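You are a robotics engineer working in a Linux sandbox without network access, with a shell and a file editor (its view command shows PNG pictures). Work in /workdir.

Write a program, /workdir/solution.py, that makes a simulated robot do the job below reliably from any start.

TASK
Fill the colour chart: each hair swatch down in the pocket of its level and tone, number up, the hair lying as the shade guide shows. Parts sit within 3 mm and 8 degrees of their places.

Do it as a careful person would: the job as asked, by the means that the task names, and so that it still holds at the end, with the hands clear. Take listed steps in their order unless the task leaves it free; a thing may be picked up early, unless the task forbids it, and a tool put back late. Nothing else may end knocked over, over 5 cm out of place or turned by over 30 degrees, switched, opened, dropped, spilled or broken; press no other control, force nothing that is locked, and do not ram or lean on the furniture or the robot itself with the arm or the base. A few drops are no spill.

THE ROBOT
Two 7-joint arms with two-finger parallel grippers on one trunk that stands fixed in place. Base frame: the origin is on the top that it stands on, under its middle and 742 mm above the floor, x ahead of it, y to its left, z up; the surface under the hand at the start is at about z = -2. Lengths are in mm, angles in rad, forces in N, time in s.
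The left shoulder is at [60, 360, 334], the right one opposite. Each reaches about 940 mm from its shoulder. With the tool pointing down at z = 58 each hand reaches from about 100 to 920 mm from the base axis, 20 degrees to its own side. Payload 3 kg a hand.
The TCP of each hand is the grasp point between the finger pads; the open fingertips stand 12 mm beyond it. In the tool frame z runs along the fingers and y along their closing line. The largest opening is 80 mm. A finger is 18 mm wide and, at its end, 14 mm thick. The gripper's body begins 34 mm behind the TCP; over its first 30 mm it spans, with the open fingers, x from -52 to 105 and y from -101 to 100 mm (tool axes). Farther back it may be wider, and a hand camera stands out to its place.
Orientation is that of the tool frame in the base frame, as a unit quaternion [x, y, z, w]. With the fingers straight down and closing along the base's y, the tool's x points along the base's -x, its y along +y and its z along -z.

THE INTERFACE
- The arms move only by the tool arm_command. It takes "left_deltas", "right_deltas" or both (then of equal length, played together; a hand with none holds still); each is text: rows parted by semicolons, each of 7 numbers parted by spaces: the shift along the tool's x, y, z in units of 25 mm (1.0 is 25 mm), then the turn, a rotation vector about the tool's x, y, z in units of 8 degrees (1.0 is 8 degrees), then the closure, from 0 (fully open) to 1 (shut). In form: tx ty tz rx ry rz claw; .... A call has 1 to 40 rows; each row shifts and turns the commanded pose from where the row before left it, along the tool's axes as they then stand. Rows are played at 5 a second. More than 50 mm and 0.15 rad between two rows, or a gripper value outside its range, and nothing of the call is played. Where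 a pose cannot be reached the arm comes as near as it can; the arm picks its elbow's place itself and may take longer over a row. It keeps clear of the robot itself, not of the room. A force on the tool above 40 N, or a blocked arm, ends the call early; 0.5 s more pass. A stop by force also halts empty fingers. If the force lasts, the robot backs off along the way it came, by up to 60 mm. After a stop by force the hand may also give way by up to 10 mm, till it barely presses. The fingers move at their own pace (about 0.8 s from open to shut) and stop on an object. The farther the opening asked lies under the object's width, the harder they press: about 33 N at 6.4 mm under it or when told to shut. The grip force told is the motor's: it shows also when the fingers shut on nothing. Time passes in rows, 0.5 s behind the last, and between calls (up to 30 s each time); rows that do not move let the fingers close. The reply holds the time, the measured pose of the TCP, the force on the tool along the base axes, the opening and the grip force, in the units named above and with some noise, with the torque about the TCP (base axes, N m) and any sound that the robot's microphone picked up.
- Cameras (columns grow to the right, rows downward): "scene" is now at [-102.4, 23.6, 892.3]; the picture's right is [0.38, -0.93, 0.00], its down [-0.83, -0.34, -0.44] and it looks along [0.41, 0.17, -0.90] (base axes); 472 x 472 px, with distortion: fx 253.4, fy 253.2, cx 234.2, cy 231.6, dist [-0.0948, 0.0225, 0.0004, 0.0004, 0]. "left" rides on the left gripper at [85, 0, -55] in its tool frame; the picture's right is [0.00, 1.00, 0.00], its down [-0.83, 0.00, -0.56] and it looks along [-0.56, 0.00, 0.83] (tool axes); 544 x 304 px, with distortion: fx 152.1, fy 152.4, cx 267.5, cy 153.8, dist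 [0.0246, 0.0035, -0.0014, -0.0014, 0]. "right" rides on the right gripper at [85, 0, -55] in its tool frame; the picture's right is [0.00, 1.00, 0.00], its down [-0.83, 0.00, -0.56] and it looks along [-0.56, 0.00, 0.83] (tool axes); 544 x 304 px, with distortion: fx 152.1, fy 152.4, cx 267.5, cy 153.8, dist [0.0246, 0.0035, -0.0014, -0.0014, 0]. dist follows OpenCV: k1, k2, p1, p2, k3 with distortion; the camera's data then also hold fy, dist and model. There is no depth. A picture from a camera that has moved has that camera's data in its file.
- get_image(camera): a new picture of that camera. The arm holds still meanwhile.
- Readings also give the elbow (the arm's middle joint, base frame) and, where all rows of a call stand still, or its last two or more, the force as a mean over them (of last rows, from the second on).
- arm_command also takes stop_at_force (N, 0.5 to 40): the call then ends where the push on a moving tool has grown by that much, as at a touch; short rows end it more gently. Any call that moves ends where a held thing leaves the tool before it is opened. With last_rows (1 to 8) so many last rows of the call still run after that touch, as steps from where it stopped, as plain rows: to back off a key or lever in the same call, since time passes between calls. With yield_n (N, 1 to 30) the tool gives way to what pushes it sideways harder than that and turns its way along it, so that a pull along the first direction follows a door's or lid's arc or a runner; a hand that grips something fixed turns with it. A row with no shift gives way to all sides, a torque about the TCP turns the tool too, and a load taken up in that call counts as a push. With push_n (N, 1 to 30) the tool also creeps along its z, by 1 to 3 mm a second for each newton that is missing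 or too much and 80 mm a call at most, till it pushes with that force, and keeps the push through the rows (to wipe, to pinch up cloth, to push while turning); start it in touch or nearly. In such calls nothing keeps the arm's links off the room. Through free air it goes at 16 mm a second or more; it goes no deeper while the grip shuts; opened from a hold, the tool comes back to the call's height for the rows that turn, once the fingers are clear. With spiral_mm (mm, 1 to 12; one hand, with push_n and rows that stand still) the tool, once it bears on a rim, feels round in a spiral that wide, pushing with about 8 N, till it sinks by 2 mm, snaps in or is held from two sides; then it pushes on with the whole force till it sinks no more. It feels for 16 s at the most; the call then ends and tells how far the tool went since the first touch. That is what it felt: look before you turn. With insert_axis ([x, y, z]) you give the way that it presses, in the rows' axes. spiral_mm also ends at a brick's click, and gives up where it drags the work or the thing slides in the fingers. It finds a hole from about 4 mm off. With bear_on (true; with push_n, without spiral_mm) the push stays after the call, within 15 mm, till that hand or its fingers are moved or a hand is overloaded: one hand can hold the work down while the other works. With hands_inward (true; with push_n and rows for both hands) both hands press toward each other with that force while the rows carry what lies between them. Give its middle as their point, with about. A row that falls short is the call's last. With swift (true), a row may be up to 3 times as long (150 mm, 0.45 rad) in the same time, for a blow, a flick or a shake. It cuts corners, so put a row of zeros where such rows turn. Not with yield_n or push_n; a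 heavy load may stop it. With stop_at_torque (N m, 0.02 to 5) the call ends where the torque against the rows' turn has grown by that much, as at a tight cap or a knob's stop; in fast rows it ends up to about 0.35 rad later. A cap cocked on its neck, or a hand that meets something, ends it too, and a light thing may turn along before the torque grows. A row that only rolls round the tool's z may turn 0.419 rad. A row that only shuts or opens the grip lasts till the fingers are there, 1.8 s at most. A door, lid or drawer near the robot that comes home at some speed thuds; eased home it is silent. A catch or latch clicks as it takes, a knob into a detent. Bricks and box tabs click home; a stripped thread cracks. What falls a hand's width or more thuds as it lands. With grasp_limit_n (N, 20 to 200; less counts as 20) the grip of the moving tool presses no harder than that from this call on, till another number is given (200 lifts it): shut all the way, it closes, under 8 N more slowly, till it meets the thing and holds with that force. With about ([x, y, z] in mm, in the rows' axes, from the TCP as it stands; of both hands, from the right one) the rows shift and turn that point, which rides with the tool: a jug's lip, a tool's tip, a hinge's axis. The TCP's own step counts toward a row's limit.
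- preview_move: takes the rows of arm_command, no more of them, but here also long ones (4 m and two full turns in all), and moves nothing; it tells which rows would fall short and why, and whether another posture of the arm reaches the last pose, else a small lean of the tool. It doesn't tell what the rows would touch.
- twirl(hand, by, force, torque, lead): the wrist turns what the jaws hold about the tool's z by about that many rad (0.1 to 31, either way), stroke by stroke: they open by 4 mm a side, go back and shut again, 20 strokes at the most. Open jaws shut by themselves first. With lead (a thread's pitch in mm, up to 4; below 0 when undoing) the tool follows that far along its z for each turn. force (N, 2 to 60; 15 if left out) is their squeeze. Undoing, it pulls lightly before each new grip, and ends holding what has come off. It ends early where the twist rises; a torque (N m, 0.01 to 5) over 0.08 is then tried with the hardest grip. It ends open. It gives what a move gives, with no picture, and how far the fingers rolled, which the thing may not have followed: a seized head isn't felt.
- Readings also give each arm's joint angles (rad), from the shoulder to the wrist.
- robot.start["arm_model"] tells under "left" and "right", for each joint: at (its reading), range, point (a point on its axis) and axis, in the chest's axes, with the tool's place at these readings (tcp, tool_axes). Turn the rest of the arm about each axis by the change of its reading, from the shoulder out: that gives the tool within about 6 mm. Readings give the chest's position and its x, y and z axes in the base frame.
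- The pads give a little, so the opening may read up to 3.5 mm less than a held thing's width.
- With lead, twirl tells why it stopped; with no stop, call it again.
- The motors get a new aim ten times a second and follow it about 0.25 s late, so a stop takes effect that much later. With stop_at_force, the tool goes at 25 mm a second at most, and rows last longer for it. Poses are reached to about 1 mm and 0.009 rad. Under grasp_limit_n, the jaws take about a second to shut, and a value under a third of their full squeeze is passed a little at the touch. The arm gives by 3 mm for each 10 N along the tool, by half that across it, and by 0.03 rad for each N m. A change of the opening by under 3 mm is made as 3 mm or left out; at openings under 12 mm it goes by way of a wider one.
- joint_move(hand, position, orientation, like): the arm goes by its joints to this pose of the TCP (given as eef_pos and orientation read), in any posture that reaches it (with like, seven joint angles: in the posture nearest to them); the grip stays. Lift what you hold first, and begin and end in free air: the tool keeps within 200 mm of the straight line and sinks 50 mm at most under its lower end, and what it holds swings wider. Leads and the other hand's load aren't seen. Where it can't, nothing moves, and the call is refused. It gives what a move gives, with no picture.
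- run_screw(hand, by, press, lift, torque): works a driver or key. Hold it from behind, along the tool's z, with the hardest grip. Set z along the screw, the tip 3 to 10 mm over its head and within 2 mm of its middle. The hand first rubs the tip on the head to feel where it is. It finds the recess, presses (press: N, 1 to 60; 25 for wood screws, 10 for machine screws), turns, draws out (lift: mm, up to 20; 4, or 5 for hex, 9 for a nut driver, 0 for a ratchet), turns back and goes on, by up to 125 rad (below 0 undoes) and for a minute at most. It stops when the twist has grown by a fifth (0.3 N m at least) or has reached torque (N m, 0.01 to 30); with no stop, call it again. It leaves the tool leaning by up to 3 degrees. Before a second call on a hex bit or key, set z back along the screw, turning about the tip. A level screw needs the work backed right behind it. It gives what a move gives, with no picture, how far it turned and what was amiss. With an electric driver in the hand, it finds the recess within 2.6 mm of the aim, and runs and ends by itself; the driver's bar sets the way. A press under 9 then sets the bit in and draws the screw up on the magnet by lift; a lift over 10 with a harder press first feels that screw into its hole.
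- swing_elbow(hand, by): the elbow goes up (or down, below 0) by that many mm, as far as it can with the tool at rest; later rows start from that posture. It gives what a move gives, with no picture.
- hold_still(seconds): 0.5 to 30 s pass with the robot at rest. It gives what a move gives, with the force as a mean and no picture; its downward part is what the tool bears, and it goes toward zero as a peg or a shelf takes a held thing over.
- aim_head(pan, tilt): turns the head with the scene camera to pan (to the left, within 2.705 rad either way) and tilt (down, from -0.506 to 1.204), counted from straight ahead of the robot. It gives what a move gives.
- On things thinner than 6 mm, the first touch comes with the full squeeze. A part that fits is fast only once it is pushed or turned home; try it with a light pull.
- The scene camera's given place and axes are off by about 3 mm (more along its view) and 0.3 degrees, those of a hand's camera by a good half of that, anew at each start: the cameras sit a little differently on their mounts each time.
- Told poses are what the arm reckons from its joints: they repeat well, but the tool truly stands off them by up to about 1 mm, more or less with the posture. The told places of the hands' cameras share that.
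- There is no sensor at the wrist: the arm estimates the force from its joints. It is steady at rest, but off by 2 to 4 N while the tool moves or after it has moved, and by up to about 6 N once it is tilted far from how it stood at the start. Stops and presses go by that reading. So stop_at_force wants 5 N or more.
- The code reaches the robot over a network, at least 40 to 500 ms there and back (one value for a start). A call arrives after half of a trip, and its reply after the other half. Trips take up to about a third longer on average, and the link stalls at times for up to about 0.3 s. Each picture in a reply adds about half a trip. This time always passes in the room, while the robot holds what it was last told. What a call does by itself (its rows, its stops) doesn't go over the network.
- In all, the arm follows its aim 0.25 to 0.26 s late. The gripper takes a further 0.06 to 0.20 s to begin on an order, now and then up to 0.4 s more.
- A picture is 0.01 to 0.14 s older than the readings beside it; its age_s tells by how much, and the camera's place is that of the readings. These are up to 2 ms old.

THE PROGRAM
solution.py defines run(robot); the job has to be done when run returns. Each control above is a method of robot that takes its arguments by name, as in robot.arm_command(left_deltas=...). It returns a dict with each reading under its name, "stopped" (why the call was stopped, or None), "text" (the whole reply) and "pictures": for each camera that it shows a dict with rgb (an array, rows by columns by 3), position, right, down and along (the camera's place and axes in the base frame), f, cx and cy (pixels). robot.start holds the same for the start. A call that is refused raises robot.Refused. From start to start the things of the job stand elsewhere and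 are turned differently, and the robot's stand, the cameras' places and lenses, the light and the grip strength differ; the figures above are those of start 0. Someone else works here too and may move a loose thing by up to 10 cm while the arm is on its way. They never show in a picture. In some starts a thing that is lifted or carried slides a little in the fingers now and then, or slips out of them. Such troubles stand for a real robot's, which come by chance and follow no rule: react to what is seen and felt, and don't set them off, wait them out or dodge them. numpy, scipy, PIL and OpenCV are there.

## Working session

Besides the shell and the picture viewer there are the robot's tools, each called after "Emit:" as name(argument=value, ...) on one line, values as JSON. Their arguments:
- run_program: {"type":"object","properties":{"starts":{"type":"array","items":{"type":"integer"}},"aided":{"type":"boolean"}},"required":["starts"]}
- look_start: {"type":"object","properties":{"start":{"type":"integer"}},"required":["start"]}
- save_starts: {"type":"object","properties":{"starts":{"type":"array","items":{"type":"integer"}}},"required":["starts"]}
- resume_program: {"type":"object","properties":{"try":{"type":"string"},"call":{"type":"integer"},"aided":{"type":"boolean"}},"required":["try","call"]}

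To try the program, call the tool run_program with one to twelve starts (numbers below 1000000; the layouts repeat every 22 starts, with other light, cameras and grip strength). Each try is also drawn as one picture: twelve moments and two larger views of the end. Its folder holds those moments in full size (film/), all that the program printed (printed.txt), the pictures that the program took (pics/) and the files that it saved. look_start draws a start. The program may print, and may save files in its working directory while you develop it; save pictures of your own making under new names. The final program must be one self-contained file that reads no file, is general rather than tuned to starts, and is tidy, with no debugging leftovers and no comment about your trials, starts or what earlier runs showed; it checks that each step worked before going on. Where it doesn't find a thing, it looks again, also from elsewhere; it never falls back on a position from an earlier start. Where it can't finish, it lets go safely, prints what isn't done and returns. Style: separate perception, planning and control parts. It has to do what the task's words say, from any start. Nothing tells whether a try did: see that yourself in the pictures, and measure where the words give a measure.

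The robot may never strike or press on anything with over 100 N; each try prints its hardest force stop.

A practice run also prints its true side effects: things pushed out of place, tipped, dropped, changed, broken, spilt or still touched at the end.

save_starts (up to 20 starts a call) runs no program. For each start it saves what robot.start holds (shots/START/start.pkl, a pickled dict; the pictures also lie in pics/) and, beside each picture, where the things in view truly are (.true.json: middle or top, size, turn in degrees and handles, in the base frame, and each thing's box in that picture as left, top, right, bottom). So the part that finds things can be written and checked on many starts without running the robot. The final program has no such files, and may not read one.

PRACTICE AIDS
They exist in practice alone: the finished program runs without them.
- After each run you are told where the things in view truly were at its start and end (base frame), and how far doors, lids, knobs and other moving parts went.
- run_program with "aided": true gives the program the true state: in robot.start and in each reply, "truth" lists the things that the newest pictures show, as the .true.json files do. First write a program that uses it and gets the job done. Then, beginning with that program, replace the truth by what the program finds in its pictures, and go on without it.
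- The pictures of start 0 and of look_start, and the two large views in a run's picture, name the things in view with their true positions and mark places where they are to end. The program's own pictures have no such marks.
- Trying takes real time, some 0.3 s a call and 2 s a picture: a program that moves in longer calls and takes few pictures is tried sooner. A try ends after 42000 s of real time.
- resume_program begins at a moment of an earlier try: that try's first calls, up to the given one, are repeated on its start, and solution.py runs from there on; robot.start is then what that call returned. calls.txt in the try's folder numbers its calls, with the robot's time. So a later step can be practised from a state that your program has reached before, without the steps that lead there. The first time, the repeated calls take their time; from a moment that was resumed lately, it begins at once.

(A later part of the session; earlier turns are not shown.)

```bash
cd /workdir/dev; cat src/c_*.py
```

```text
# ----------------------------------------------------------------------------
# Planning
# ----------------------------------------------------------------------------

LIFT = 42.0
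ROW_LENGTH, ROW_TURN = 36.0, 0.12
RELEASE_GAP = 8.0
EASY, HARD = 4.0, 20.0
RELAY_COST, FAILURE_COST, CHANGE_COST, PART_TURN_COST = 2.0, 2.5, 1.5, 5.0
SLIDE_COSTS = {"tug": 5.0, "push": 6.0, "drag": 11.0}
RUN_UP, SLANT, LONGEST_SLIDE = 3.5, 25.0, 90
TURN_PITCHES, MIDDLE_PITCHES = np.radians((-27, 44)), np.radians((-14, 0, 12, 28))
MOST_STRAY = 130.0
JOINT_MARGIN = 0.06
ROBOT_MARGIN = 16.0
GUIDE_MARGIN = 9.0
BODY_MARGIN = 4.0
FINGER_MARGIN = 1.0
EDGE_MARGIN = 2.0
NEIGHBOURHOOD = 45.0
HAND_BOXES = (
    ((-22, -102, -115), (22, 102, -33)),
    ((77, -16, -78), (107, 16, -46)),
    ((20, -6, -97), (80, 6, -62)),
    ((-55, -17, -79), (-22, 17, -41)),
)


def pointing_down(heading, lean=(0, 0, 0)):
    """Tool orientation with the camera side toward a heading, then leaned about the base axes."""
    return pose_of(turn=lean) @ level_pose(0, 0, 0, heading) @ pose_of(turn=(np.pi, 0, 0))


def pitched(heading, pitch):
    """Tool orientation with the camera side toward a heading, then turned about the closing line."""
    return pointing_down(heading) @ pose_of(turn=np.multiply.outer(pitch, (0, 1, 0)))


def heading_and_lean(tools):
    axis = np.cross(-UP, tools[..., :3, 2])
    lean = unit(axis) * np.arctan2(length(axis), -tools[..., 2, 2])[..., None]
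    upright = pose_of(turn=-lean) @ tools
    return np.arctan2(upright[..., 1, 0], upright[..., 0, 0]), lean


def finger_boxes(opening):
    boxes = []
    for side in (-1, 1):
        for half, near, far, z0, z1 in ((9, 0, 14, -6, FINGERTIP), (10, 4, 21, -18, -6), (11, 10, 27, -34, -18)):
            y0, y1 = sorted((side * (opening / 2 + near), side * (opening / 2 + far)))
            boxes.append(((-half, y0, z0), (half, y1, z1)))
    return boxes


class Arm:
    """Kinematics of one arm, and balls that cover its links."""

    def __init__(self, model, chest):
        self.zero = np.array(model["at"])
        self.low, self.high = np.array(model["range"]).T + np.array([[JOINT_MARGIN], [-JOINT_MARGIN]])
        self.points = transform(chest, model["point"])
        self.axes = unit(np.array(model["axis"]) @ chest[:3, :3].T)
        self.tool_at_zero = chest @ pose_from_axes(model["tcp"], model["tool_axes"])
        self.shoulder = self.points[0]
        self.sense = np.sign(self.axes[0, 2])
        self.twists = np.zeros((7, 4, 4))
        self.twists[:, :3, :3] = np.cross(np.eye(3), self.axes[:, None])
        self.twists[:, :3, 3] = np.cross(self.points, self.axes)
        self.links, self.centres, self.radii = (np.array(column) for column in zip(*self.link_balls()))
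        foot = [(0, 0, z, 79) for z in range(15, 300, 30)] + [(-85, 0, 20, 62), (-45, -25, 5, 57), (-45, 25, 5, 57)]
        self.foot = np.array(foot) + (*self.shoulder[:2], 0, 0)

    def link_balls(self):
        _, shoulder, upper, elbow, wrist, _, flange = self.points
        forearm = self.sense * self.axes[4]
        aside = self.sense * self.axes[5]
        back = -self.tool_at_zero[:3, 2]
        balls = [(1, shoulder + d * self.axes[1], 60) for d in (-70, 0, 70)]
        balls += [(1, shoulder + share * (upper - shoulder), 60) for share in (0.3, 0.55, 0.8)]
        balls += [(3, elbow + d * self.axes[3], 60) for d in (-55, 55)]
        balls += [(4, wrist - d * forearm, 58) for d in (330, 270, 210)]
        balls += [(4, wrist - d * forearm + 75 * aside, 40) for d in (140, 70)]
        balls += [(4, wrist + d * aside, 55) for d in (0, 75)]
        balls += [(5, flange + d * back, 48) for d in (40, 70, 105, 145)]
        return balls

    def motions(self, joints):
        """How each link has moved from the model's posture, for a stack of postures."""
        angles = (joints - self.zero)[..., None, None]
        steps = np.eye(4) + np.sin(angles) * self.twists + (1 - np.cos(angles)) * (self.twists @ self.twists)
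        return np.stack(list(itertools.accumulate(np.moveaxis(steps, -3, 0), np.matmul)), -3)

    def tool(self, joints):
        return self.motions(joints)[..., -1, :, :] @ self.tool_at_zero

    def balls(self, joints):
        return transform(self.motions(joints)[..., self.links, :, :], self.centres[:, None])[..., 0, :]

    def hull(self, joints):
        """Balls (x, y, z, radius) round the links and the gripper."""
        gripper = transform(self.tool(joints), [(0, -65, -70), (0, 65, -70), (65, 0, -70), (0, 0, -35)])
        return np.vstack([with_radius(self.balls(joints), self.radii), with_radius(gripper, 55)])

    def bearing(self, tools):
        reach = place_of(tools) - self.shoulder
        return np.arctan2(reach[..., 1], reach[..., 0])

    def wound_heading(self, tool, joints):
        """The tool's heading, counted on through the turns that the last joint has made."""
        expected = self.bearing(tool) + np.pi - self.sense * joints[6]
        return expected + wrapped(heading_and_lean(tool)[0] - expected)

    def solve(self, tools, headings=None):
        """Postures with the elbow up for a stack of tool poses, and which of them reach."""
        bearing = self.bearing(tools)
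        joints = np.tile([0, 0.3, 0, 2.2, 0, np.pi - 2.5, 0], (len(tools), 1))
        joints[:, 0] = self.sense * bearing
        if headings is None:
            middle = (self.low[6] + self.high[6]) / 2
            joints[:, 6] = middle + wrapped(self.sense * (bearing + np.pi - heading_and_lean(tools)[0]) - middle)
        else:
            joints[:, 6] = self.sense * (bearing + np.pi - headings)
        for pull in [0.4] * 16 + [0.0] * 8:
            joints, error = self.approach(joints, tools, pull)
        return joints, error < 0.004

    def approach(self, joints, tools, pull=0.0):
        """One least-squares step toward the tool poses, with a pull toward the usual posture."""
        scale = 300.0
        motions = self.motions(joints)
        now = motions[:, -1] @ self.tool_at_zero
        turn = Rotation.from_matrix(tools[:, :3, :3] @ now[:, :3, :3].transpose(0, 2, 1)).as_rotvec()
        error = np.hstack([(place_of(tools) - place_of(now)) / scale, turn])
        axes = (motions[..., :3, :3] @ self.axes[..., None])[..., 0]
        levers = place_of(now)[:, None] - transform(motions, self.points[:, None])[:, :, 0]
        columns = np.concatenate([np.cross(axes, levers) / scale, axes], -1)
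        jacobian = columns.transpose(0, 2, 1)
        wish = -pull * joints * (0, 0, 1, 0, 0.5, 0, 0)
        wish += 2 * pull * (np.clip(joints, self.low + 0.15, self.high - 0.15) - joints)
        missing = error[..., None] - jacobian @ wish[..., None]
        step = wish + (columns @ np.linalg.solve(jacobian @ columns + 1e-3 * np.eye(6), missing))[..., 0]
        return np.clip(joints + step / np.maximum(1, length(step) / 0.6)[:, None], self.low, self.high), length(error)

    def track(self, joints, tools):
        """The postures along a path when the joints move as little as they can, as the robot's do."""
        postures = [joints[None]]
        for tool in np.repeat(tools, 2, 0):
            postures.append(self.approach(postures[-1], tool[None])[0])
        return np.vstack(postures[2::2])

    def strain(self, joints):
        """How awkward postures are: 0 for an easy one."""
        near_limit = np.maximum(0, 0.25 - np.minimum(joints - self.low, self.high - joints)).sum(-1)
        stretched = np.maximum(0, 1.0 - joints[..., 3])
        return 4 * near_limit + 2 * stretched + 0.7 * abs(joints[..., 2]) + 0.4 * abs(joints[..., 4])

    def rest_poses(self):
        """High over the arm's own side, out of the other arm's way and of the scene camera's view."""
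        bearings = self.sense * np.arange(-0.1, 0.9, 0.1)
        return moved(level_pose(0, 0, 0, bearings) @ moved(pointing_down(np.pi), (310, 0, 160)), self.shoulder)


def swatch_points(count):
    """Points on the block and a little over the hair, with so many along each edge."""
    shares = np.linspace(-1, 1, count)
    block = grid(10 * shares, 8 * shares, (0, BLOCK_HEIGHT))
    side, y = grid(shares, np.linspace(-48, -8, 2 * count - 2, endpoint=False)).T
    hair = [side * np.interp(y, (-48, -38, -8), (12.5, 12, 7)), y, np.interp(y, (-48, -38, -8), (6, 10, 14.5))]
    return np.vstack([block, np.column_stack(hair)])


def hair_surface():
    y, z, wide, thick = HAIR_SECTIONS.T
    return np.vstack([np.column_stack([wide * np.cos(a), y, z + thick * np.sin(a)]) for a in np.arange(12) * np.pi / 6])


def board_edge():
    """Points round the chart's board, so far under its top that their margin ends flush with it."""
    (x0, y0, _), (x1, y1, top) = BOARD_BOX
    z = [top - EDGE_MARGIN]
    return np.vstack([grid(np.linspace(x0, x1, 60), (y0, y1), z), grid((x0, x1), np.linspace(y0, y1, 70), z)])


SWATCH_POINTS, HAIR_SURFACE, BOARD_EDGE = swatch_points(3), hair_surface(), board_edge()
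RIM_POINTS = grid((-14, 0, 14), (-12, 0, 12), [RIM_HEIGHT - FINGER_MARGIN])
POST_BALLS = np.array([(20 - 0.2 * max(z, 100), 0, z, 25) for z in range(60, 900, 20)])
POST_FOOT = np.array([(48 * np.cos(a), 48 * np.sin(a), z, 15) for a in np.arange(-2, 2.1, 0.25) for z in (10, 40)])


def with_radius(points, radius):
    return np.column_stack([points, np.broadcast_to(radius, len(points))])


class Room:
    """What one arm has to keep clear of."""

    def __init__(self, arm, other_arm, other_joints, scene, swatches):
        chart, guide = scene.chart, scene.guide
        self.arm, self.table, self.chart, self.guide = arm, scene.table, chart, guide
        self.robot = np.vstack([POST_BALLS, other_arm.foot, other_arm.hull(other_joints)]) + (0, 0, 0, ROBOT_MARGIN)
        self.own_foot = arm.foot + (0, 0, 0, ROBOT_MARGIN)
        self.feet = np.vstack([arm.foot, other_arm.foot]) + (0, 0, 0, ROBOT_MARGIN + BODY_MARGIN)
        slope = np.linspace(0, 1, 24)[:, None] * (0, GUIDE_DEPTH, GUIDE_HEIGHT)
        half = np.array([GUIDE_WIDTH / 2, 0, 0])
        top = slope[-1] + np.linspace(-1, 1, 30)[:, None] * half
        edges = transform(guide, np.vstack([slope - half, slope + half, top]))
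        low = [transform(pose, SWATCH_POINTS) for pose in swatches]
        low += [transform(chart.pocket(shade), RIM_POINTS) for shade in SHADES]
        board = with_radius(transform(chart.pose, BOARD_EDGE), EDGE_MARGIN)
        self.things = np.vstack([with_radius(edges, GUIDE_MARGIN), with_radius(np.vstack(low), 0), board, POST_FOOT])

    def tall_distance(self, points):
        """Distance from the shade guide and the walls."""
        x, y, z = np.moveaxis(transform(inverse(self.guide), points), -1, 0)
        face = (z * GUIDE_DEPTH - y * GUIDE_HEIGHT) / np.hypot(GUIDE_DEPTH, GUIDE_HEIGHT)
        guide = np.maximum.reduce([face, abs(x) - GUIDE_WIDTH / 2, z - GUIDE_HEIGHT]) - GUIDE_MARGIN
        return np.minimum(guide, self.table.wall_distance(points))

    def fixture_distance(self, points):
        on_chart = transform(inverse(self.chart.pose), points)
        chart = np.minimum(box_distance(on_chart, BOARD_BOX), box_distance(on_chart, TABS_BOX))
        return np.minimum(chart, self.tall_distance(points))

    def surface_distance(self, points):
        return np.minimum(self.fixture_distance(points), points[..., 2] - self.chart.table + FINGER_MARGIN)

    def ground_slack(self, swatches):
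        """Free table round swatches that lie at these poses."""
        points = transform(swatches, SWATCH_POINTS * (1, 1, 0) + UP)
        low = self.things[self.things[:, 2] < self.chart.table + 30]
        things = ball_distance(points[..., :2], low[:, [0, 1, 3]])
        edge = self.table.edge_distance(points) - 40
        return np.minimum.reduce([things, self.fixture_distance(points), edge]).min(-1)

    def open_ground(self):
        """Places on the table, before the robot, that are far from everything tall."""
        points = transform(self.chart.pose, grid(span(440, 20), span(320, 20), [1]))
        robot = np.vstack([self.robot, self.own_foot, POST_FOOT])
        discs = robot[robot[:, 2] < 100][:, [0, 1, 3]]
        space = np.minimum(ball_distance(points[:, :2], discs), self.tall_distance(points))
        bare = (self.fixture_distance(points) > 30) & ~self.chart.lies_under(points)
        return points[bare & (space > 110) & (points[:, 0] > 150)]

    def box_slack(self, frames, boxes, balls, reach):
        """Least gap between boxes that ride on the frames and the room."""
        places = place_of(frames)
        balls = balls[box_distance(balls[:, :3], (places.min(0), places.max(0))) < reach + balls[:, 3]]
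        local = transform(inverse(frames), balls[:, :3])
        gaps = [(box_distance(local, box) - balls[:, 3]).min(-1, initial=99) for box in boxes]
        outer = np.vstack([corners(box) for box in boxes])
        return np.minimum.reduce(gaps + [self.surface_distance(transform(frames, outer)).min(-1)])

    def finger_slack(self, tools, opening):
        return self.box_slack(tools, finger_boxes(opening), np.vstack([self.things, self.feet]), 100) - FINGER_MARGIN

    def load_slack(self, swatches):
        return self.box_slack(swatches, (BLOCK_BOX, HAIR_BOX), self.things, 70) - BODY_MARGIN

    def body_slack(self, tools, joints):
        """Room to spare for the gripper's body and the arm's links."""
        arm = self.arm
        hand = self.box_slack(tools, HAND_BOXES, np.vstack([self.things, self.robot, self.own_foot]), 190) - BODY_MARGIN
        balls = arm.balls(joints)
        upper, wrist, moving = arm.links <= 1, arm.links >= 4, slice(3, None)
        local = transform(inverse(tools), balls[:, upper])
        gaps = [box_distance(local, box) - arm.radii[upper] - ROBOT_MARGIN for box in HAND_BOXES]
        gaps += [self.tall_distance(balls[:, moving]) - arm.radii[moving] - 10]
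        gaps += [ball_distance(balls[:, moving], self.robot) - arm.radii[moving]]
        gaps += [ball_distance(balls[:, wrist], self.own_foot) - arm.radii[wrist]]
        return np.minimum(hand, np.hstack(gaps).min(-1))

    def intrusion(self, tools):
        """How far the gripper comes into the space of the post's plate."""
        (_, right, bottom), (front, left, top) = POST_PLATE
        plate = grid(np.linspace(20, front, 5), np.linspace(right, left, 5), (bottom, top))
        local = transform(inverse(tools), plate)
        inside = np.minimum.reduce([box_distance(local, box) for box in HAND_BOXES]) < BODY_MARGIN
        return (inside * (front + 10 - plate[:, 0])).max(-1)

    def judge(self, tools, opening):
        """Cost of standing at each tool pose: infinite where the arm can't."""
        costs = np.full(len(tools), np.inf)
        fingers = self.finger_slack(tools, opening)
        able = np.flatnonzero(fingers > 0)
        if len(able):
            joints, reached = self.arm.solve(tools[able])
            body = self.body_slack(tools[able], joints)
            cost = self.arm.strain(joints) + np.maximum(0, 15 - body) / 8 + self.intrusion(tools[able]) / 2
< truncated lines 289-502 >
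...and, arm in arms.items()}
        self.rest_joints = {hand: arm.solve(self.rests[hand][None])[0][0] for hand, arm in arms.items()}

    def rest_pose(self, arm):
        poses = arm.rest_poses()
        return poses[np.minimum(self.scene.table.wall_distance(place_of(poses)), 125).argmax()]

    def room(self, hand, without=None, other_joints=None, also=()):
        other = other_hand(hand)
        swatches = [swatch.pose for swatch in self.scene.swatches if swatch is not without] + list(also)
        joints = self.rest_joints[other] if other_joints is None else other_joints
        return Room(self.arms[hand], self.arms[other], joints, self.scene, swatches)

    def seating_costs(self, hand, swatch):
        if (hand, swatch.shade) not in self.seating:
            chart = self.scene.chart
            room = self.room(hand, swatch, also=[chart.pocket(shade) for shade in SHADES if shade != swatch.shade])
            costs = visit_costs(room, chart.pocket(swatch.shade), GRASPS, BLOCK_WIDTH + RELEASE_GAP)
            self.seating[hand, swatch.shade] = costs[0]
        return self.seating[hand, swatch.shade]

    def taking_costs(self, hand, swatch, poses, grasps):
        """Cost of each grasp (columns) at each pose (rows); it is higher near what has failed before."""
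        costs = visit_costs(self.room(hand, swatch), poses, grasps) + [grasp.cost for grasp in grasps]
        for failed in self.failures[hand]:
            change = inverse(failed) @ tools_for(poses, grasps)
            likeness = 0.2 + 0.8 * np.exp(6 * (np.trace(change, axis1=-2, axis2=-1) - 4))
            costs += FAILURE_COST * likeness * np.exp(-(length(place_of(change)) / 20) ** 2)
        return costs

    def note_failure(self, move):
        self.failures[move.hand].append(move.swatch.pose @ move.grasp.tool)

    def onward_costs(self, swatch, poses, count=len(GRASPS)):
        """Cost of the next handling of a swatch that is left at each of these poses."""
        if tilt_of(poses[0]) > OVERTURNED:
            grasps = fitting(turning_grasps(poses[0], self.scene.chart.table))
        else:
            grasps = carrying_grasps(poses[0], GRASPS[:count])
        costs = [np.full(len(poses), HARD)]
        for hand in HANDS if grasps else ():
            seating = np.minimum(self.seating_costs(hand, swatch)[:count], 2 * RELAY_COST) if swatch.level else 0
            costs.append((self.taking_costs(hand, swatch, poses, grasps) + seating).min(1))
        return np.min(costs, 0)

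    def pocket_free(self, swatch):
        """Whether no other swatch lies astray on the chart at or beside this one's pocket."""
        seated = Swatch(self.scene.chart.pocket(swatch.shade))
        ends = [BLOCK_MIDDLE, (0, -40, 4)]
        others = [transform(other.pose, ends) for other in self.scene.astray() if other is not swatch]
        return all(seated.distance(block) > NEIGHBOURHOOD and seated.distance(hair) > 28 for block, hair in others)

    def insertion(self, hand, swatch):
        costs = self.taking_costs(hand, swatch, swatch.pose, GRASPS)[0] + self.seating_costs(hand, swatch)
        return Move(costs.min(), "insert", swatch, hand, GRASPS[costs.argmin()], self.scene.chart.pocket(swatch.shade))

    def free_places(self, room, near, count=24):
        """Swatch poses on bare table, the nearest first."""
        chart = self.scene.chart
        points = transform(chart.pose, grid(span(440, 40), span(320, 40), [0]))
        places = []
        for point in points[np.argsort(length(points - near) + 0.5 * length(points - place_of(chart.pose)))]:
            poses = level_pose(*point, np.arange(8) * np.pi / 4) @ shift(y=20)
            if room.ground_slack(poses[:1]) > 20:
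                places.append(poses[room.ground_slack(poses) > 20])
                if len(places) == count:
                    break
        return np.vstack(places)

    def lay_downs(self, hand, swatch, grasp, near):
        """Moves that leave a swatch where one of the hands can take it on, the best first."""
        room = self.room(hand, swatch)
        height = room.chart.table + (0 if swatch.level else 3)
        places = rested(self.free_places(room, near) @ turned(swatch.pose, grasp), height)
        costs = visit_costs(room, places, [grasp])[:, 0] + self.onward_costs(swatch, places, 2)
        costs += length(place_of(places) - near) / 500
        return [Move(costs[i], "relay", swatch, hand, grasp, places[i]) for i in ranked(costs)]

    def relay(self, hand, swatch, grasps):
        """Take the swatch with the best of these grasps, and put it down where it is easier to handle."""
        grasps = fitting(grasps)
        taking = self.taking_costs(hand, swatch, swatch.pose, grasps)[0] if grasps else [np.inf]
        if np.isinf(min(taking)):
            return Move(np.inf)
        move = cheapest(self.lay_downs(hand, swatch, grasps[taking.argmin()], place_of(swatch.pose)))
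        return replace(move, cost=move.cost + taking.min() + RELAY_COST)

    def lanes(self, swatch, ground):
        """The directions in which there is free table to slide a swatch: cost, direction and the poses on the way.

        These are the poses of a level swatch that starts at the ground pose.
        """
        room, attitude = self.room(HANDS[0], swatch), inverse(ground) @ swatch.pose
        least = min(5.0, room.ground_slack(ground[None])[0] - 1)
        distances, open_ground = np.arange(10, 210, 10), room.open_ground()
        for direction in np.arange(24) * np.pi / 12:
            lane = ground @ pose_of(distances[:, None] * (np.cos(direction), np.sin(direction), 0))
            free = (np.minimum.accumulate(room.ground_slack(lane)) > least).sum()
            stops = [stop for stop in (2, 5, 8, 13, 19) if stop < free]
            if stops:
                swerved = (lane[stops, None] @ level_pose(0, -10, 0, span(0.6, 0.6)) @ shift(y=10)).reshape(-1, 4, 4)
                costs = self.onward_costs(swatch, swerved @ attitude, 6).reshape(len(stops), -1).mean(1) / 2
                costs += length(place_of(lane[stops, None]) - open_ground).min(1) / 20 + distances[stops] / 70
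                yield costs.min(), direction, lane[:min(stops[costs.argmin()] + 1, LONGEST_SLIDE // 10)]

    def slide(self, swatch):
        """Tug, push or drag the swatch toward where it can be taken."""
        best = Move(np.inf)
        ground = swatch.pose if swatch.level else grounded(swatch.pose, self.scene.chart.table)
        attitude = inverse(ground) @ swatch.pose

        @functools.cache
        def best_starts(hand, grasps):
            costs = self.taking_costs(hand, swatch, ground, grasps)[0]
            return {grasps[i]: costs[i] for i in ranked(costs)[:8]}

        for cost, direction, lane in sorted(self.lanes(swatch, ground), key=lambda lane: lane[0]):
            for (kind, grasps), hand in itertools.product(slide_ways(direction, swatch.level), HANDS):
                starts = cost + SLIDE_COSTS[kind] < best.cost and best_starts(hand, tuple(grasps))
                if starts:
                    ways = visit_costs(self.room(hand, swatch), lane[::-2], list(starts)).max(0)
                    for (grasp, start), way in zip(starts.items(), ways):
                        total = cost + SLIDE_COSTS[kind] + 0.7 * start + 0.3 * way
                        grasp = replace(grasp, tool=inverse(attitude) @ grasp.tool)
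                        best = cheapest([best, Move(total, kind, swatch, hand, grasp, lane[-1] @ attitude)])
        return best

    def best_move(self, swatches, active):
        """The easy swatches go first, which makes room round the hard ones."""
        scene = self.scene
        ready = [swatch for swatch in swatches if swatch.level and not scene.seated(swatch)]
        moves = [self.insertion(hand, swatch) for hand in HANDS for swatch in ready if self.pocket_free(swatch)]
        easy = [move for move in moves if move.cost < EASY]
        if easy:
            return min(easy, key=lambda move: move.cost + CHANGE_COST * (move.hand != active))
        for swatch in swatches:
            on_table = not scene.chart.lies_under([block_middle(swatch.pose)])[0]
            turns = turning_grasps(swatch.pose, scene.chart.table) if on_table else []
            ways = [self.relay(hand, swatch, turns) for hand in HANDS]
            if cheapest(ways).kind is None:
                ways = [self.relay(hand, swatch, carrying_grasps(swatch.pose, GRASPS + SPARE_GRASPS)) for hand in HANDS]
            if on_table and (swatch.level or cheapest(ways).kind is None):
                ways.append(self.slide(swatch))
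            moves += ways
        return cheapest(moves)

    def next_move(self, swatches, active):
        """What lies astray on the chart is cleared first, if need be by lifting its neighbours out of their pockets."""
        scene = self.scene
        astray = scene.astray()
        neighbours = [[other] for swatch in astray
                      for other in scene.near(block_middle(swatch.pose), NEIGHBOURHOOD) if other not in astray]
        for group in (astray, *neighbours, scene.loose()):
            move = self.best_move([swatch for swatch in group if swatch in swatches], active)
            if move.kind:
                break
        return move

    def stands_over(self, move):
        """Where to look from before taking a swatch: the camera over it if there is room, then the fingers."""
        hover = move.above()
        aside = (place_of(move.swatch.pose) - transform(hover, [CAMERA_PLACE])[0]) * (1, 1, 0)
        way = moved(hover, np.linspace(0, 0.9, 7)[:, None] * aside)
        costs = self.room(move.hand).judge(way, move.grasp.opening)
        clear = way[np.maximum.accumulate(costs) < costs[0] + 1]
        return [clear[-1], hover] if len(clear) > 2 and length(aside) > 30 else [hover]

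    def chart_outlooks(self):
        """Tool poses from which a hand camera sees the whole chart with its headings."""
        places = [(-20, -65, 180), (-20, -30, 205), (-40, -90, 160), (10, -50, 230)]
        return [self.scene.chart.pose @ moved(pointing_down(-np.pi / 2), place) for place in places]

    def outlooks(self, point, height, tools, earlier=()):
        """Hands and tool poses from which to look at a point, the best first.

        tools are where the hands are now; the direction is to differ from those of earlier views.
        """
        sideways = (0, -height - 40, height + 40) if earlier else (0,)
        headings = np.arange(12) * np.pi / 6
        heading, pitch, ahead, aside, far = grid(headings, span(0.6, 0.3), (65, 20), sideways, (1, 1.4)).T
        poses = moved(pitched(heading, pitch), point) @ pose_of(-np.column_stack([ahead, aside, height * far]))
        directions = unit(transform(poses, [CAMERA_PLACE])[:, 0] - point)
        poor = 4 * (1 - directions[:, 2]) + 2 * (far - 1) + abs(pitch)
        for view in earlier:
            poor += 6 * np.exp(-(length(directions - unit(place_of(view.pose) - point)) / 0.7) ** 2)
        poor[place_of(poses)[:, 2] < point[2] + LIFT] = np.inf
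        choices = []
        for hand, tool in tools.items():
            way = length(place_of(poses) - place_of(tool)) / 400 + abs(wrapped(heading - heading_and_lean(tool)[0])) / 3
            costs = self.room(hand).judge(poses, FULL_OPENING) + poor + way
            choices += [(costs[i], hand, poses[i]) for i in ranked(costs)[:3]]
        return [choice[1:] for choice in sorted(choices, key=lambda choice: choice[0])]


def tools_at(states):
    """Tool poses from rows of x, y, z, wound heading and the leans about x and y."""
    lean = np.concatenate([states[..., 4:], np.zeros_like(states[..., :1])], -1)
    return moved(pointing_down(states[..., 3], lean), states[..., :3])


def state_of(arm, tool, joints):
    return np.r_[place_of(tool), arm.wound_heading(tool, joints), heading_and_lean(tool)[1][:2]]


def rows_needed(change):
    return np.hypot(length(change[..., :3]) / ROW_LENGTH, length(change[..., 3:]) / ROW_TURN)


def states_between(start, goal, density=1):
    return np.linspace(start, goal, int(density * rows_needed(goal - start)) + 2)[1:]


def via_states(start, goal, count=40):
    """States that a detour may pass: near its two ends and scattered between them."""
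    random = np.random.default_rng(0)
    shares = np.r_[np.zeros((count, 6)), np.ones((count, 6)), random.random((2 * count, 2)).repeat(3, 1)]
    states = start + shares * (goal - start)
    spread = random.uniform(40, 260, (len(states), 1))
    states[:, :3] += spread * random.uniform((-1, -1, -0.5), (1, 1, 1), (len(states), 3))
    states[:, 2] = np.maximum(states[:, 2], min(start[2], goal[2]))
    states[2 * count:, 4:] = 0
    return states


def routes(room, tool, joints, goal_tool, opening, held=None):
    """Clear ways to a tool pose, as stacks of poses and of their usual postures, the shortest first."""
    arm = room.arm
    ends = np.array([state_of(arm, tool, joints), state_of(arm, goal_tool, arm.solve(goal_tool[None])[0][0])])

    def slacks(states):
        tools = tools_at(states)
        postures, reached = arm.solve(tools, states[:, 3])
        fingers, body = room.finger_slack(tools, opening) - 12, room.body_slack(tools, postures) - 4
        load = [] if held is None else [room.load_slack(tools @ held)]
        return np.array([reached - 0.5, fingers, body, -room.intrusion(tools), *load])

    allowed = np.minimum(slacks(ends).min(1, keepdims=True), 0) - 0.3
    nodes = np.vstack([ends, via_states(*ends)])
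    nodes = nodes[(slacks(nodes) > allowed).all(0)]
    costs = rows_needed(nodes[:, None] - nodes) + 1

    @functools.cache
    def clear(a, b):
        return (slacks(states_between(nodes[a], nodes[b], 2)) > allowed).all()

    for _ in range(400):
        distances, towards_goal = dijkstra(costs, indices=1, return_predecessors=True)
        if np.isinf(distances[0]):
            return
        path = [0]
        while path[-1] != 1:
            path.append(towards_goal[path[-1]])
        legs = list(zip(path, path[1:]))
        blocked = next((leg for leg in legs if not clear(*leg)), None)
        if blocked is None:
            states = np.vstack([ends[:1]] + [states_between(nodes[a], nodes[b]) for a, b in legs])
            yield tools_at(states), arm.solve(tools_at(states), states[:, 3])[0]
            blocked = max(legs, key=lambda leg: costs[leg])
        costs[blocked] = costs[blocked[::-1]] = 0
        for node in set(blocked) - {0, 1}:
            costs[node] *= 1.15
            costs[:, node] *= 1.15


def safe_stretch(room, joints, tools, postures):
    """Index of the last pose of a route before the elbow, left to itself, strays too far from its usual place."""
    tracked = room.arm.track(joints, tools)
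    stray = length(room.arm.balls(tracked) - room.arm.balls(postures)).max(1)
    least_slack = np.minimum(room.body_slack(tools, postures) - 3, 5)
    safe = (room.body_slack(tools, tracked) > least_slack) & (stray < MOST_STRAY)
    return int(np.cumprod(safe[1:]).sum())
```

```bash
cd /workdir/dev; sed -n 286,505p src/c_planning.py
```

```text
            joints, reached = self.arm.solve(tools[able])
            body = self.body_slack(tools[able], joints)
            cost = self.arm.strain(joints) + np.maximum(0, 15 - body) / 8 + self.intrusion(tools[able]) / 2
            costs[able] = np.where(reached & (body > 0), cost, np.inf)
        return costs


@dataclass(eq=False)
class Grasp:
    """The tool's pose in a swatch's frame, the width it meets there and the opening to come with.

    turn is how far the tool pitches before it lets go again.
    """

    tool: np.ndarray
    width: float
    opening: float
    cost: float
    tolerance: float = 2.0
    turn: float = 0.0


def tip_over(point, heading, pitch, depth):
    """Tool pose whose fingers reach down to a point's height, their middle over it at a depth from the tips."""
    height = depth * np.cos(pitch) + 9 * abs(np.sin(pitch))
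    return moved(pitched(heading, pitch), point + height * UP) @ shift(z=depth - FINGERTIP)


def block_grasp(pitch, heading, clearance=RIM_HEIGHT + 1.5, aside=0.0):
    """The fingers on two faces of the block, their tips at a clearance over its base; the angles are in degrees."""
    tool = tip_over(clearance * UP, np.radians(heading), np.radians(pitch), FINGERTIP - 3) @ shift(aside)
    cost = abs(pitch) / 19 + 0.5 * (heading > 0) + 0.3 * (clearance - RIM_HEIGHT - 1.5) + abs(aside) / 5
    return Grasp(tool, BLOCK_WIDTH if heading % 180 else BLOCK_DEPTH, BLOCK_WIDTH + 12, cost)


GRASPS = [block_grasp(*angles) for angles in grid((0, -12, 12, -24, 20, -33), (-90, 90))]
SPARE_GRASPS = [block_grasp(*values) for values in np.vstack([
    grid([0], (-90, 0, 90, 180), (6.5, 11.5, 14.5), (0, -7, 7)),
    grid((-12, 12, -24, 20, 32, 44), (0, 180), [14.5], [0]),
    grid((32, 44), (-90, 90), [6.5], [0]),
])]


def gap_to(tool, points, boxes):
    """Least distance of points from boxes that ride on the tool."""
    return min(box_distance(transform(inverse(tool), points), box).min() for box in boxes)


def clears_palm(tool):
    return gap_to(tool, SWATCH_POINTS, HAND_BOXES) > 3


def fitting(grasps):
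    """Those of the grasps that keep the swatch out of the palm and its hair from under the fingers."""
    return [grasp for grasp in grasps
            if clears_palm(grasp.tool) and gap_to(grasp.tool, HAIR_SURFACE, finger_boxes(grasp.width)) > 0]


def carrying_grasps(pose, grasps):
    """These grasps, made from above for a swatch that lies any way up."""
    frame = inverse(pose) @ levelled(pose)
    tolerance = 2 if tilt_of(pose) < TILTED else 5
    return [replace(grasp, tool=frame @ grasp.tool, tolerance=tolerance) for grasp in grasps]


def grounded(pose, floor):
    """Pose of a level swatch that stands on the floor where this one lies."""
    return moved(levelled(pose), (floor - levelled(pose)[2, 3]) * UP)


def turning_grasps(pose, floor):
    """Grasps along an overturned swatch's length, with which a swing of the wrist rolls it toward number up.

    One that lies on its side is taken by its ends; upside down, its block stands free over the hair.
    """
    local = inverse(grounded(pose, floor)) @ pose
    if tilt_of(pose) > np.pi - OVERTURNED:
        point, width, opening = np.array([0, -2, 10.5]), BLOCK_DEPTH, BLOCK_DEPTH + 18
    else:
        ends = transform(local, SWATCH_POINTS)[:, 1]
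        point = np.array([transform(local, [(0, -20, 6)])[0, 0], (ends.min() + ends.max()) / 2, 4])
        width, opening = np.ptp(ends), np.ptp(ends) + 12
    grasps = []
    for heading, first, last in itertools.product((0, np.pi), [*TURN_PITCHES, *MIDDLE_PITCHES], TURN_PITCHES):
        tool = inverse(local) @ tip_over(point, heading, first, 5)
        cost = abs(first) + PART_TURN_COST * (first in MIDDLE_PITCHES)
        grasps.append(Grasp(tool, width, opening, cost, tolerance=5, turn=last - first))
    return [grasp for grasp in grasps if tilt_of(turned(pose, grasp)) < tilt_of(pose) - 0.6]


def rested(poses, height):
    """Swatch poses raised or lowered until they touch a surface."""
    lowest = transform(poses, np.vstack([corners(BLOCK_BOX), HAIR_SURFACE]))[..., 2].min(-1)
    return moved(poses, (height - lowest)[..., None] * UP)


def turned(pose, grasp):
    """How a swatch lies, in its levelled frame, when the grasp lets go of it."""
    pose = pose @ grasp.tool @ pose_of(turn=(0, grasp.turn, 0)) @ inverse(grasp.tool)
    return inverse(levelled(pose)) @ pose


def finger_offsets(opening):
    return (-opening / 2 - 6, opening / 2 + 6) if opening else (0,)


@functools.cache
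def tuggers():
    """Ways to pinch a swatch by its block or the root of its hair, to draw it over the table."""
    ways = np.vstack([
        grid((0, -8, -15, -21), (0, -15, -26, 20, 32, 44), (-90, 90), (0, -20, 20)),
        grid([0], (-15, -26, 32, 45), (-90, 90), (-35, 35)),
        grid([-29], (32, 45), [90], (0, -20, 20)),
    ])
    grasps = []
    for y, pitch, flank, slant in ways:
        tool = tip_over(np.array([0, y, 2.5]), *np.radians((flank + slant, pitch)), 4)
        if clears_palm(tool):
            grasps.append(Grasp(tool, BLOCK_WIDTH, BLOCK_WIDTH + 20, (abs(pitch) + abs(slant) - y) / 30))
    return grasps


@functools.cache
def pushers(direction, opening):
    """Ways to set the shut fingers, or one of the open ones, behind a swatch to push it in a direction of its frame."""
    ahead = np.array([np.cos(direction), np.sin(direction), 0])
    outline = np.vstack([swatch_points(5) * (1, 1, share) for share in (0.3, 1)])
    angles = np.radians(grid((0, -15, -26, 20, 35, 45), (-90, 90), (0, -25, 25)))
    against_hair_tip = ahead[1] > 0.85
    grasps = []
    for side, (pitch, flank, slant) in itertools.product(finger_offsets(opening), () if against_hair_tip else angles):
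        tool = tip_over(np.array([0, -10, 3.5]), direction + flank + slant, pitch, 6.4) @ shift(y=side)
        tools = moved(tool, -np.arange(15, 90, 1.5)[:, None] * ahead)
        local = transform(inverse(tools), outline)
        clear = np.min([box_distance(local, box).min(1) for box in finger_boxes(opening)], 0) > RUN_UP
        if clear.any():
            grasps.append(Grasp(tools[clear][0], 0, opening, 2 * abs(pitch) + abs(slant) + 0.5 * (opening > 0)))
    return grasps


@functools.cache
def draggers(opening):
    """Ways to press a fingertip on the root of a swatch's hair, where it can be drawn along without tipping."""
    angles = np.radians(grid(range(0, 360, 15), (0, -20, -33, 30, 44, 52)))
    block = grid(span(10, 2), span(8, 2), [BLOCK_HEIGHT + 3])
    on_hair = ((0, -19, 13), (0, -24, 12), (0, -29, 10.5))
    grasps = []
    for point, side, (heading, pitch) in itertools.product(on_hair, finger_offsets(opening), angles):
        tool = moved(pitched(heading, pitch), point) @ shift(9 * np.sign(pitch), side, -FINGERTIP)
        if gap_to(tool, block, finger_boxes(opening)) > 1 and clears_palm(tool):
            grasps.append(Grasp(tool, 0, opening, 2 * abs(pitch) + 0.5 * (opening > 0) - point[1] / 20))
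    return grasps


def slide_ways(direction, level):
    """The kinds of slide, each with grasps of one opening. Only a level swatch can be dragged."""
    ways = [("tug", tuggers())] + [("push", pushers(direction, opening)) for opening in (0, FULL_OPENING)]
    ways += [("drag", draggers(opening)) for opening in (0, FULL_OPENING) if level]
    return [way for way in ways if way[1]]


def squeezed(held, grasp):
    """A swatch's pose in the tool's frame once the closing fingers have centred and aligned it."""
    error = held @ grasp.tool
    return pose_of(place_of(error) * (1, 0, 1), turn_between(np.eye(4), error) * (0, 1, 0)) @ inverse(grasp.tool)


def tools_for(swatches, grasps):
    """The tool's pose for each grasp (columns) at each swatch pose (rows)."""
    return np.reshape(swatches, (-1, 1, 4, 4)) @ np.array([grasp.tool for grasp in grasps])


def visit_costs(room, swatches, grasps, opening=None):
    """Cost of coming down with each grasp to each swatch pose and going up again."""
    tools = tools_for(swatches, grasps).reshape(-1, 4, 4)
    opening = opening or grasps[0].opening
    costs = room.judge(tools, opening)
    able = np.isfinite(costs)
    if able.any():
        costs[able] = np.maximum(costs[able], room.judge(moved(tools[able], LIFT * UP), opening))
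    return costs.reshape(-1, len(grasps))


@dataclass
class Move:
    """One handling of a swatch: how it is taken and where it is left."""

    cost: float
    kind: str = None
    swatch: Swatch = None
    hand: str = None
    grasp: Grasp = None
    target: np.ndarray = None

    def above(self):
        """The tool's pose before it comes down. For a drag it comes in slantwise, from over the free lane."""
        aside = SLANT * unit(place_of(self.target) - place_of(self.swatch.pose)) if self.kind == "drag" else 0
        return moved(self.swatch.pose @ self.grasp.tool, LIFT * UP + aside)


def cheapest(moves):
    return min([Move(np.inf), *moves], key=lambda move: move.cost)


def ranked(costs):
    """Indices of the finite costs, the least first."""
    return np.argsort(costs)[:np.isfinite(costs).sum()]


class Planner:
    """Chooses what to do next, with which hand and from where to look."""

    def __init__(self, arms, scene):
        self.arms, self.scene = arms, scene
        self.failures = {hand: [] for hand in HANDS}
        self.seating = {}
        self.rests = {hand: self.rest_pose(arm) for hand, arm in arms.items()}
        self.rest_joints = {hand: arm.solve(self.rests[hand][None])[0][0] for hand, arm in arms.items()}

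    def rest_pose(self, arm):
```

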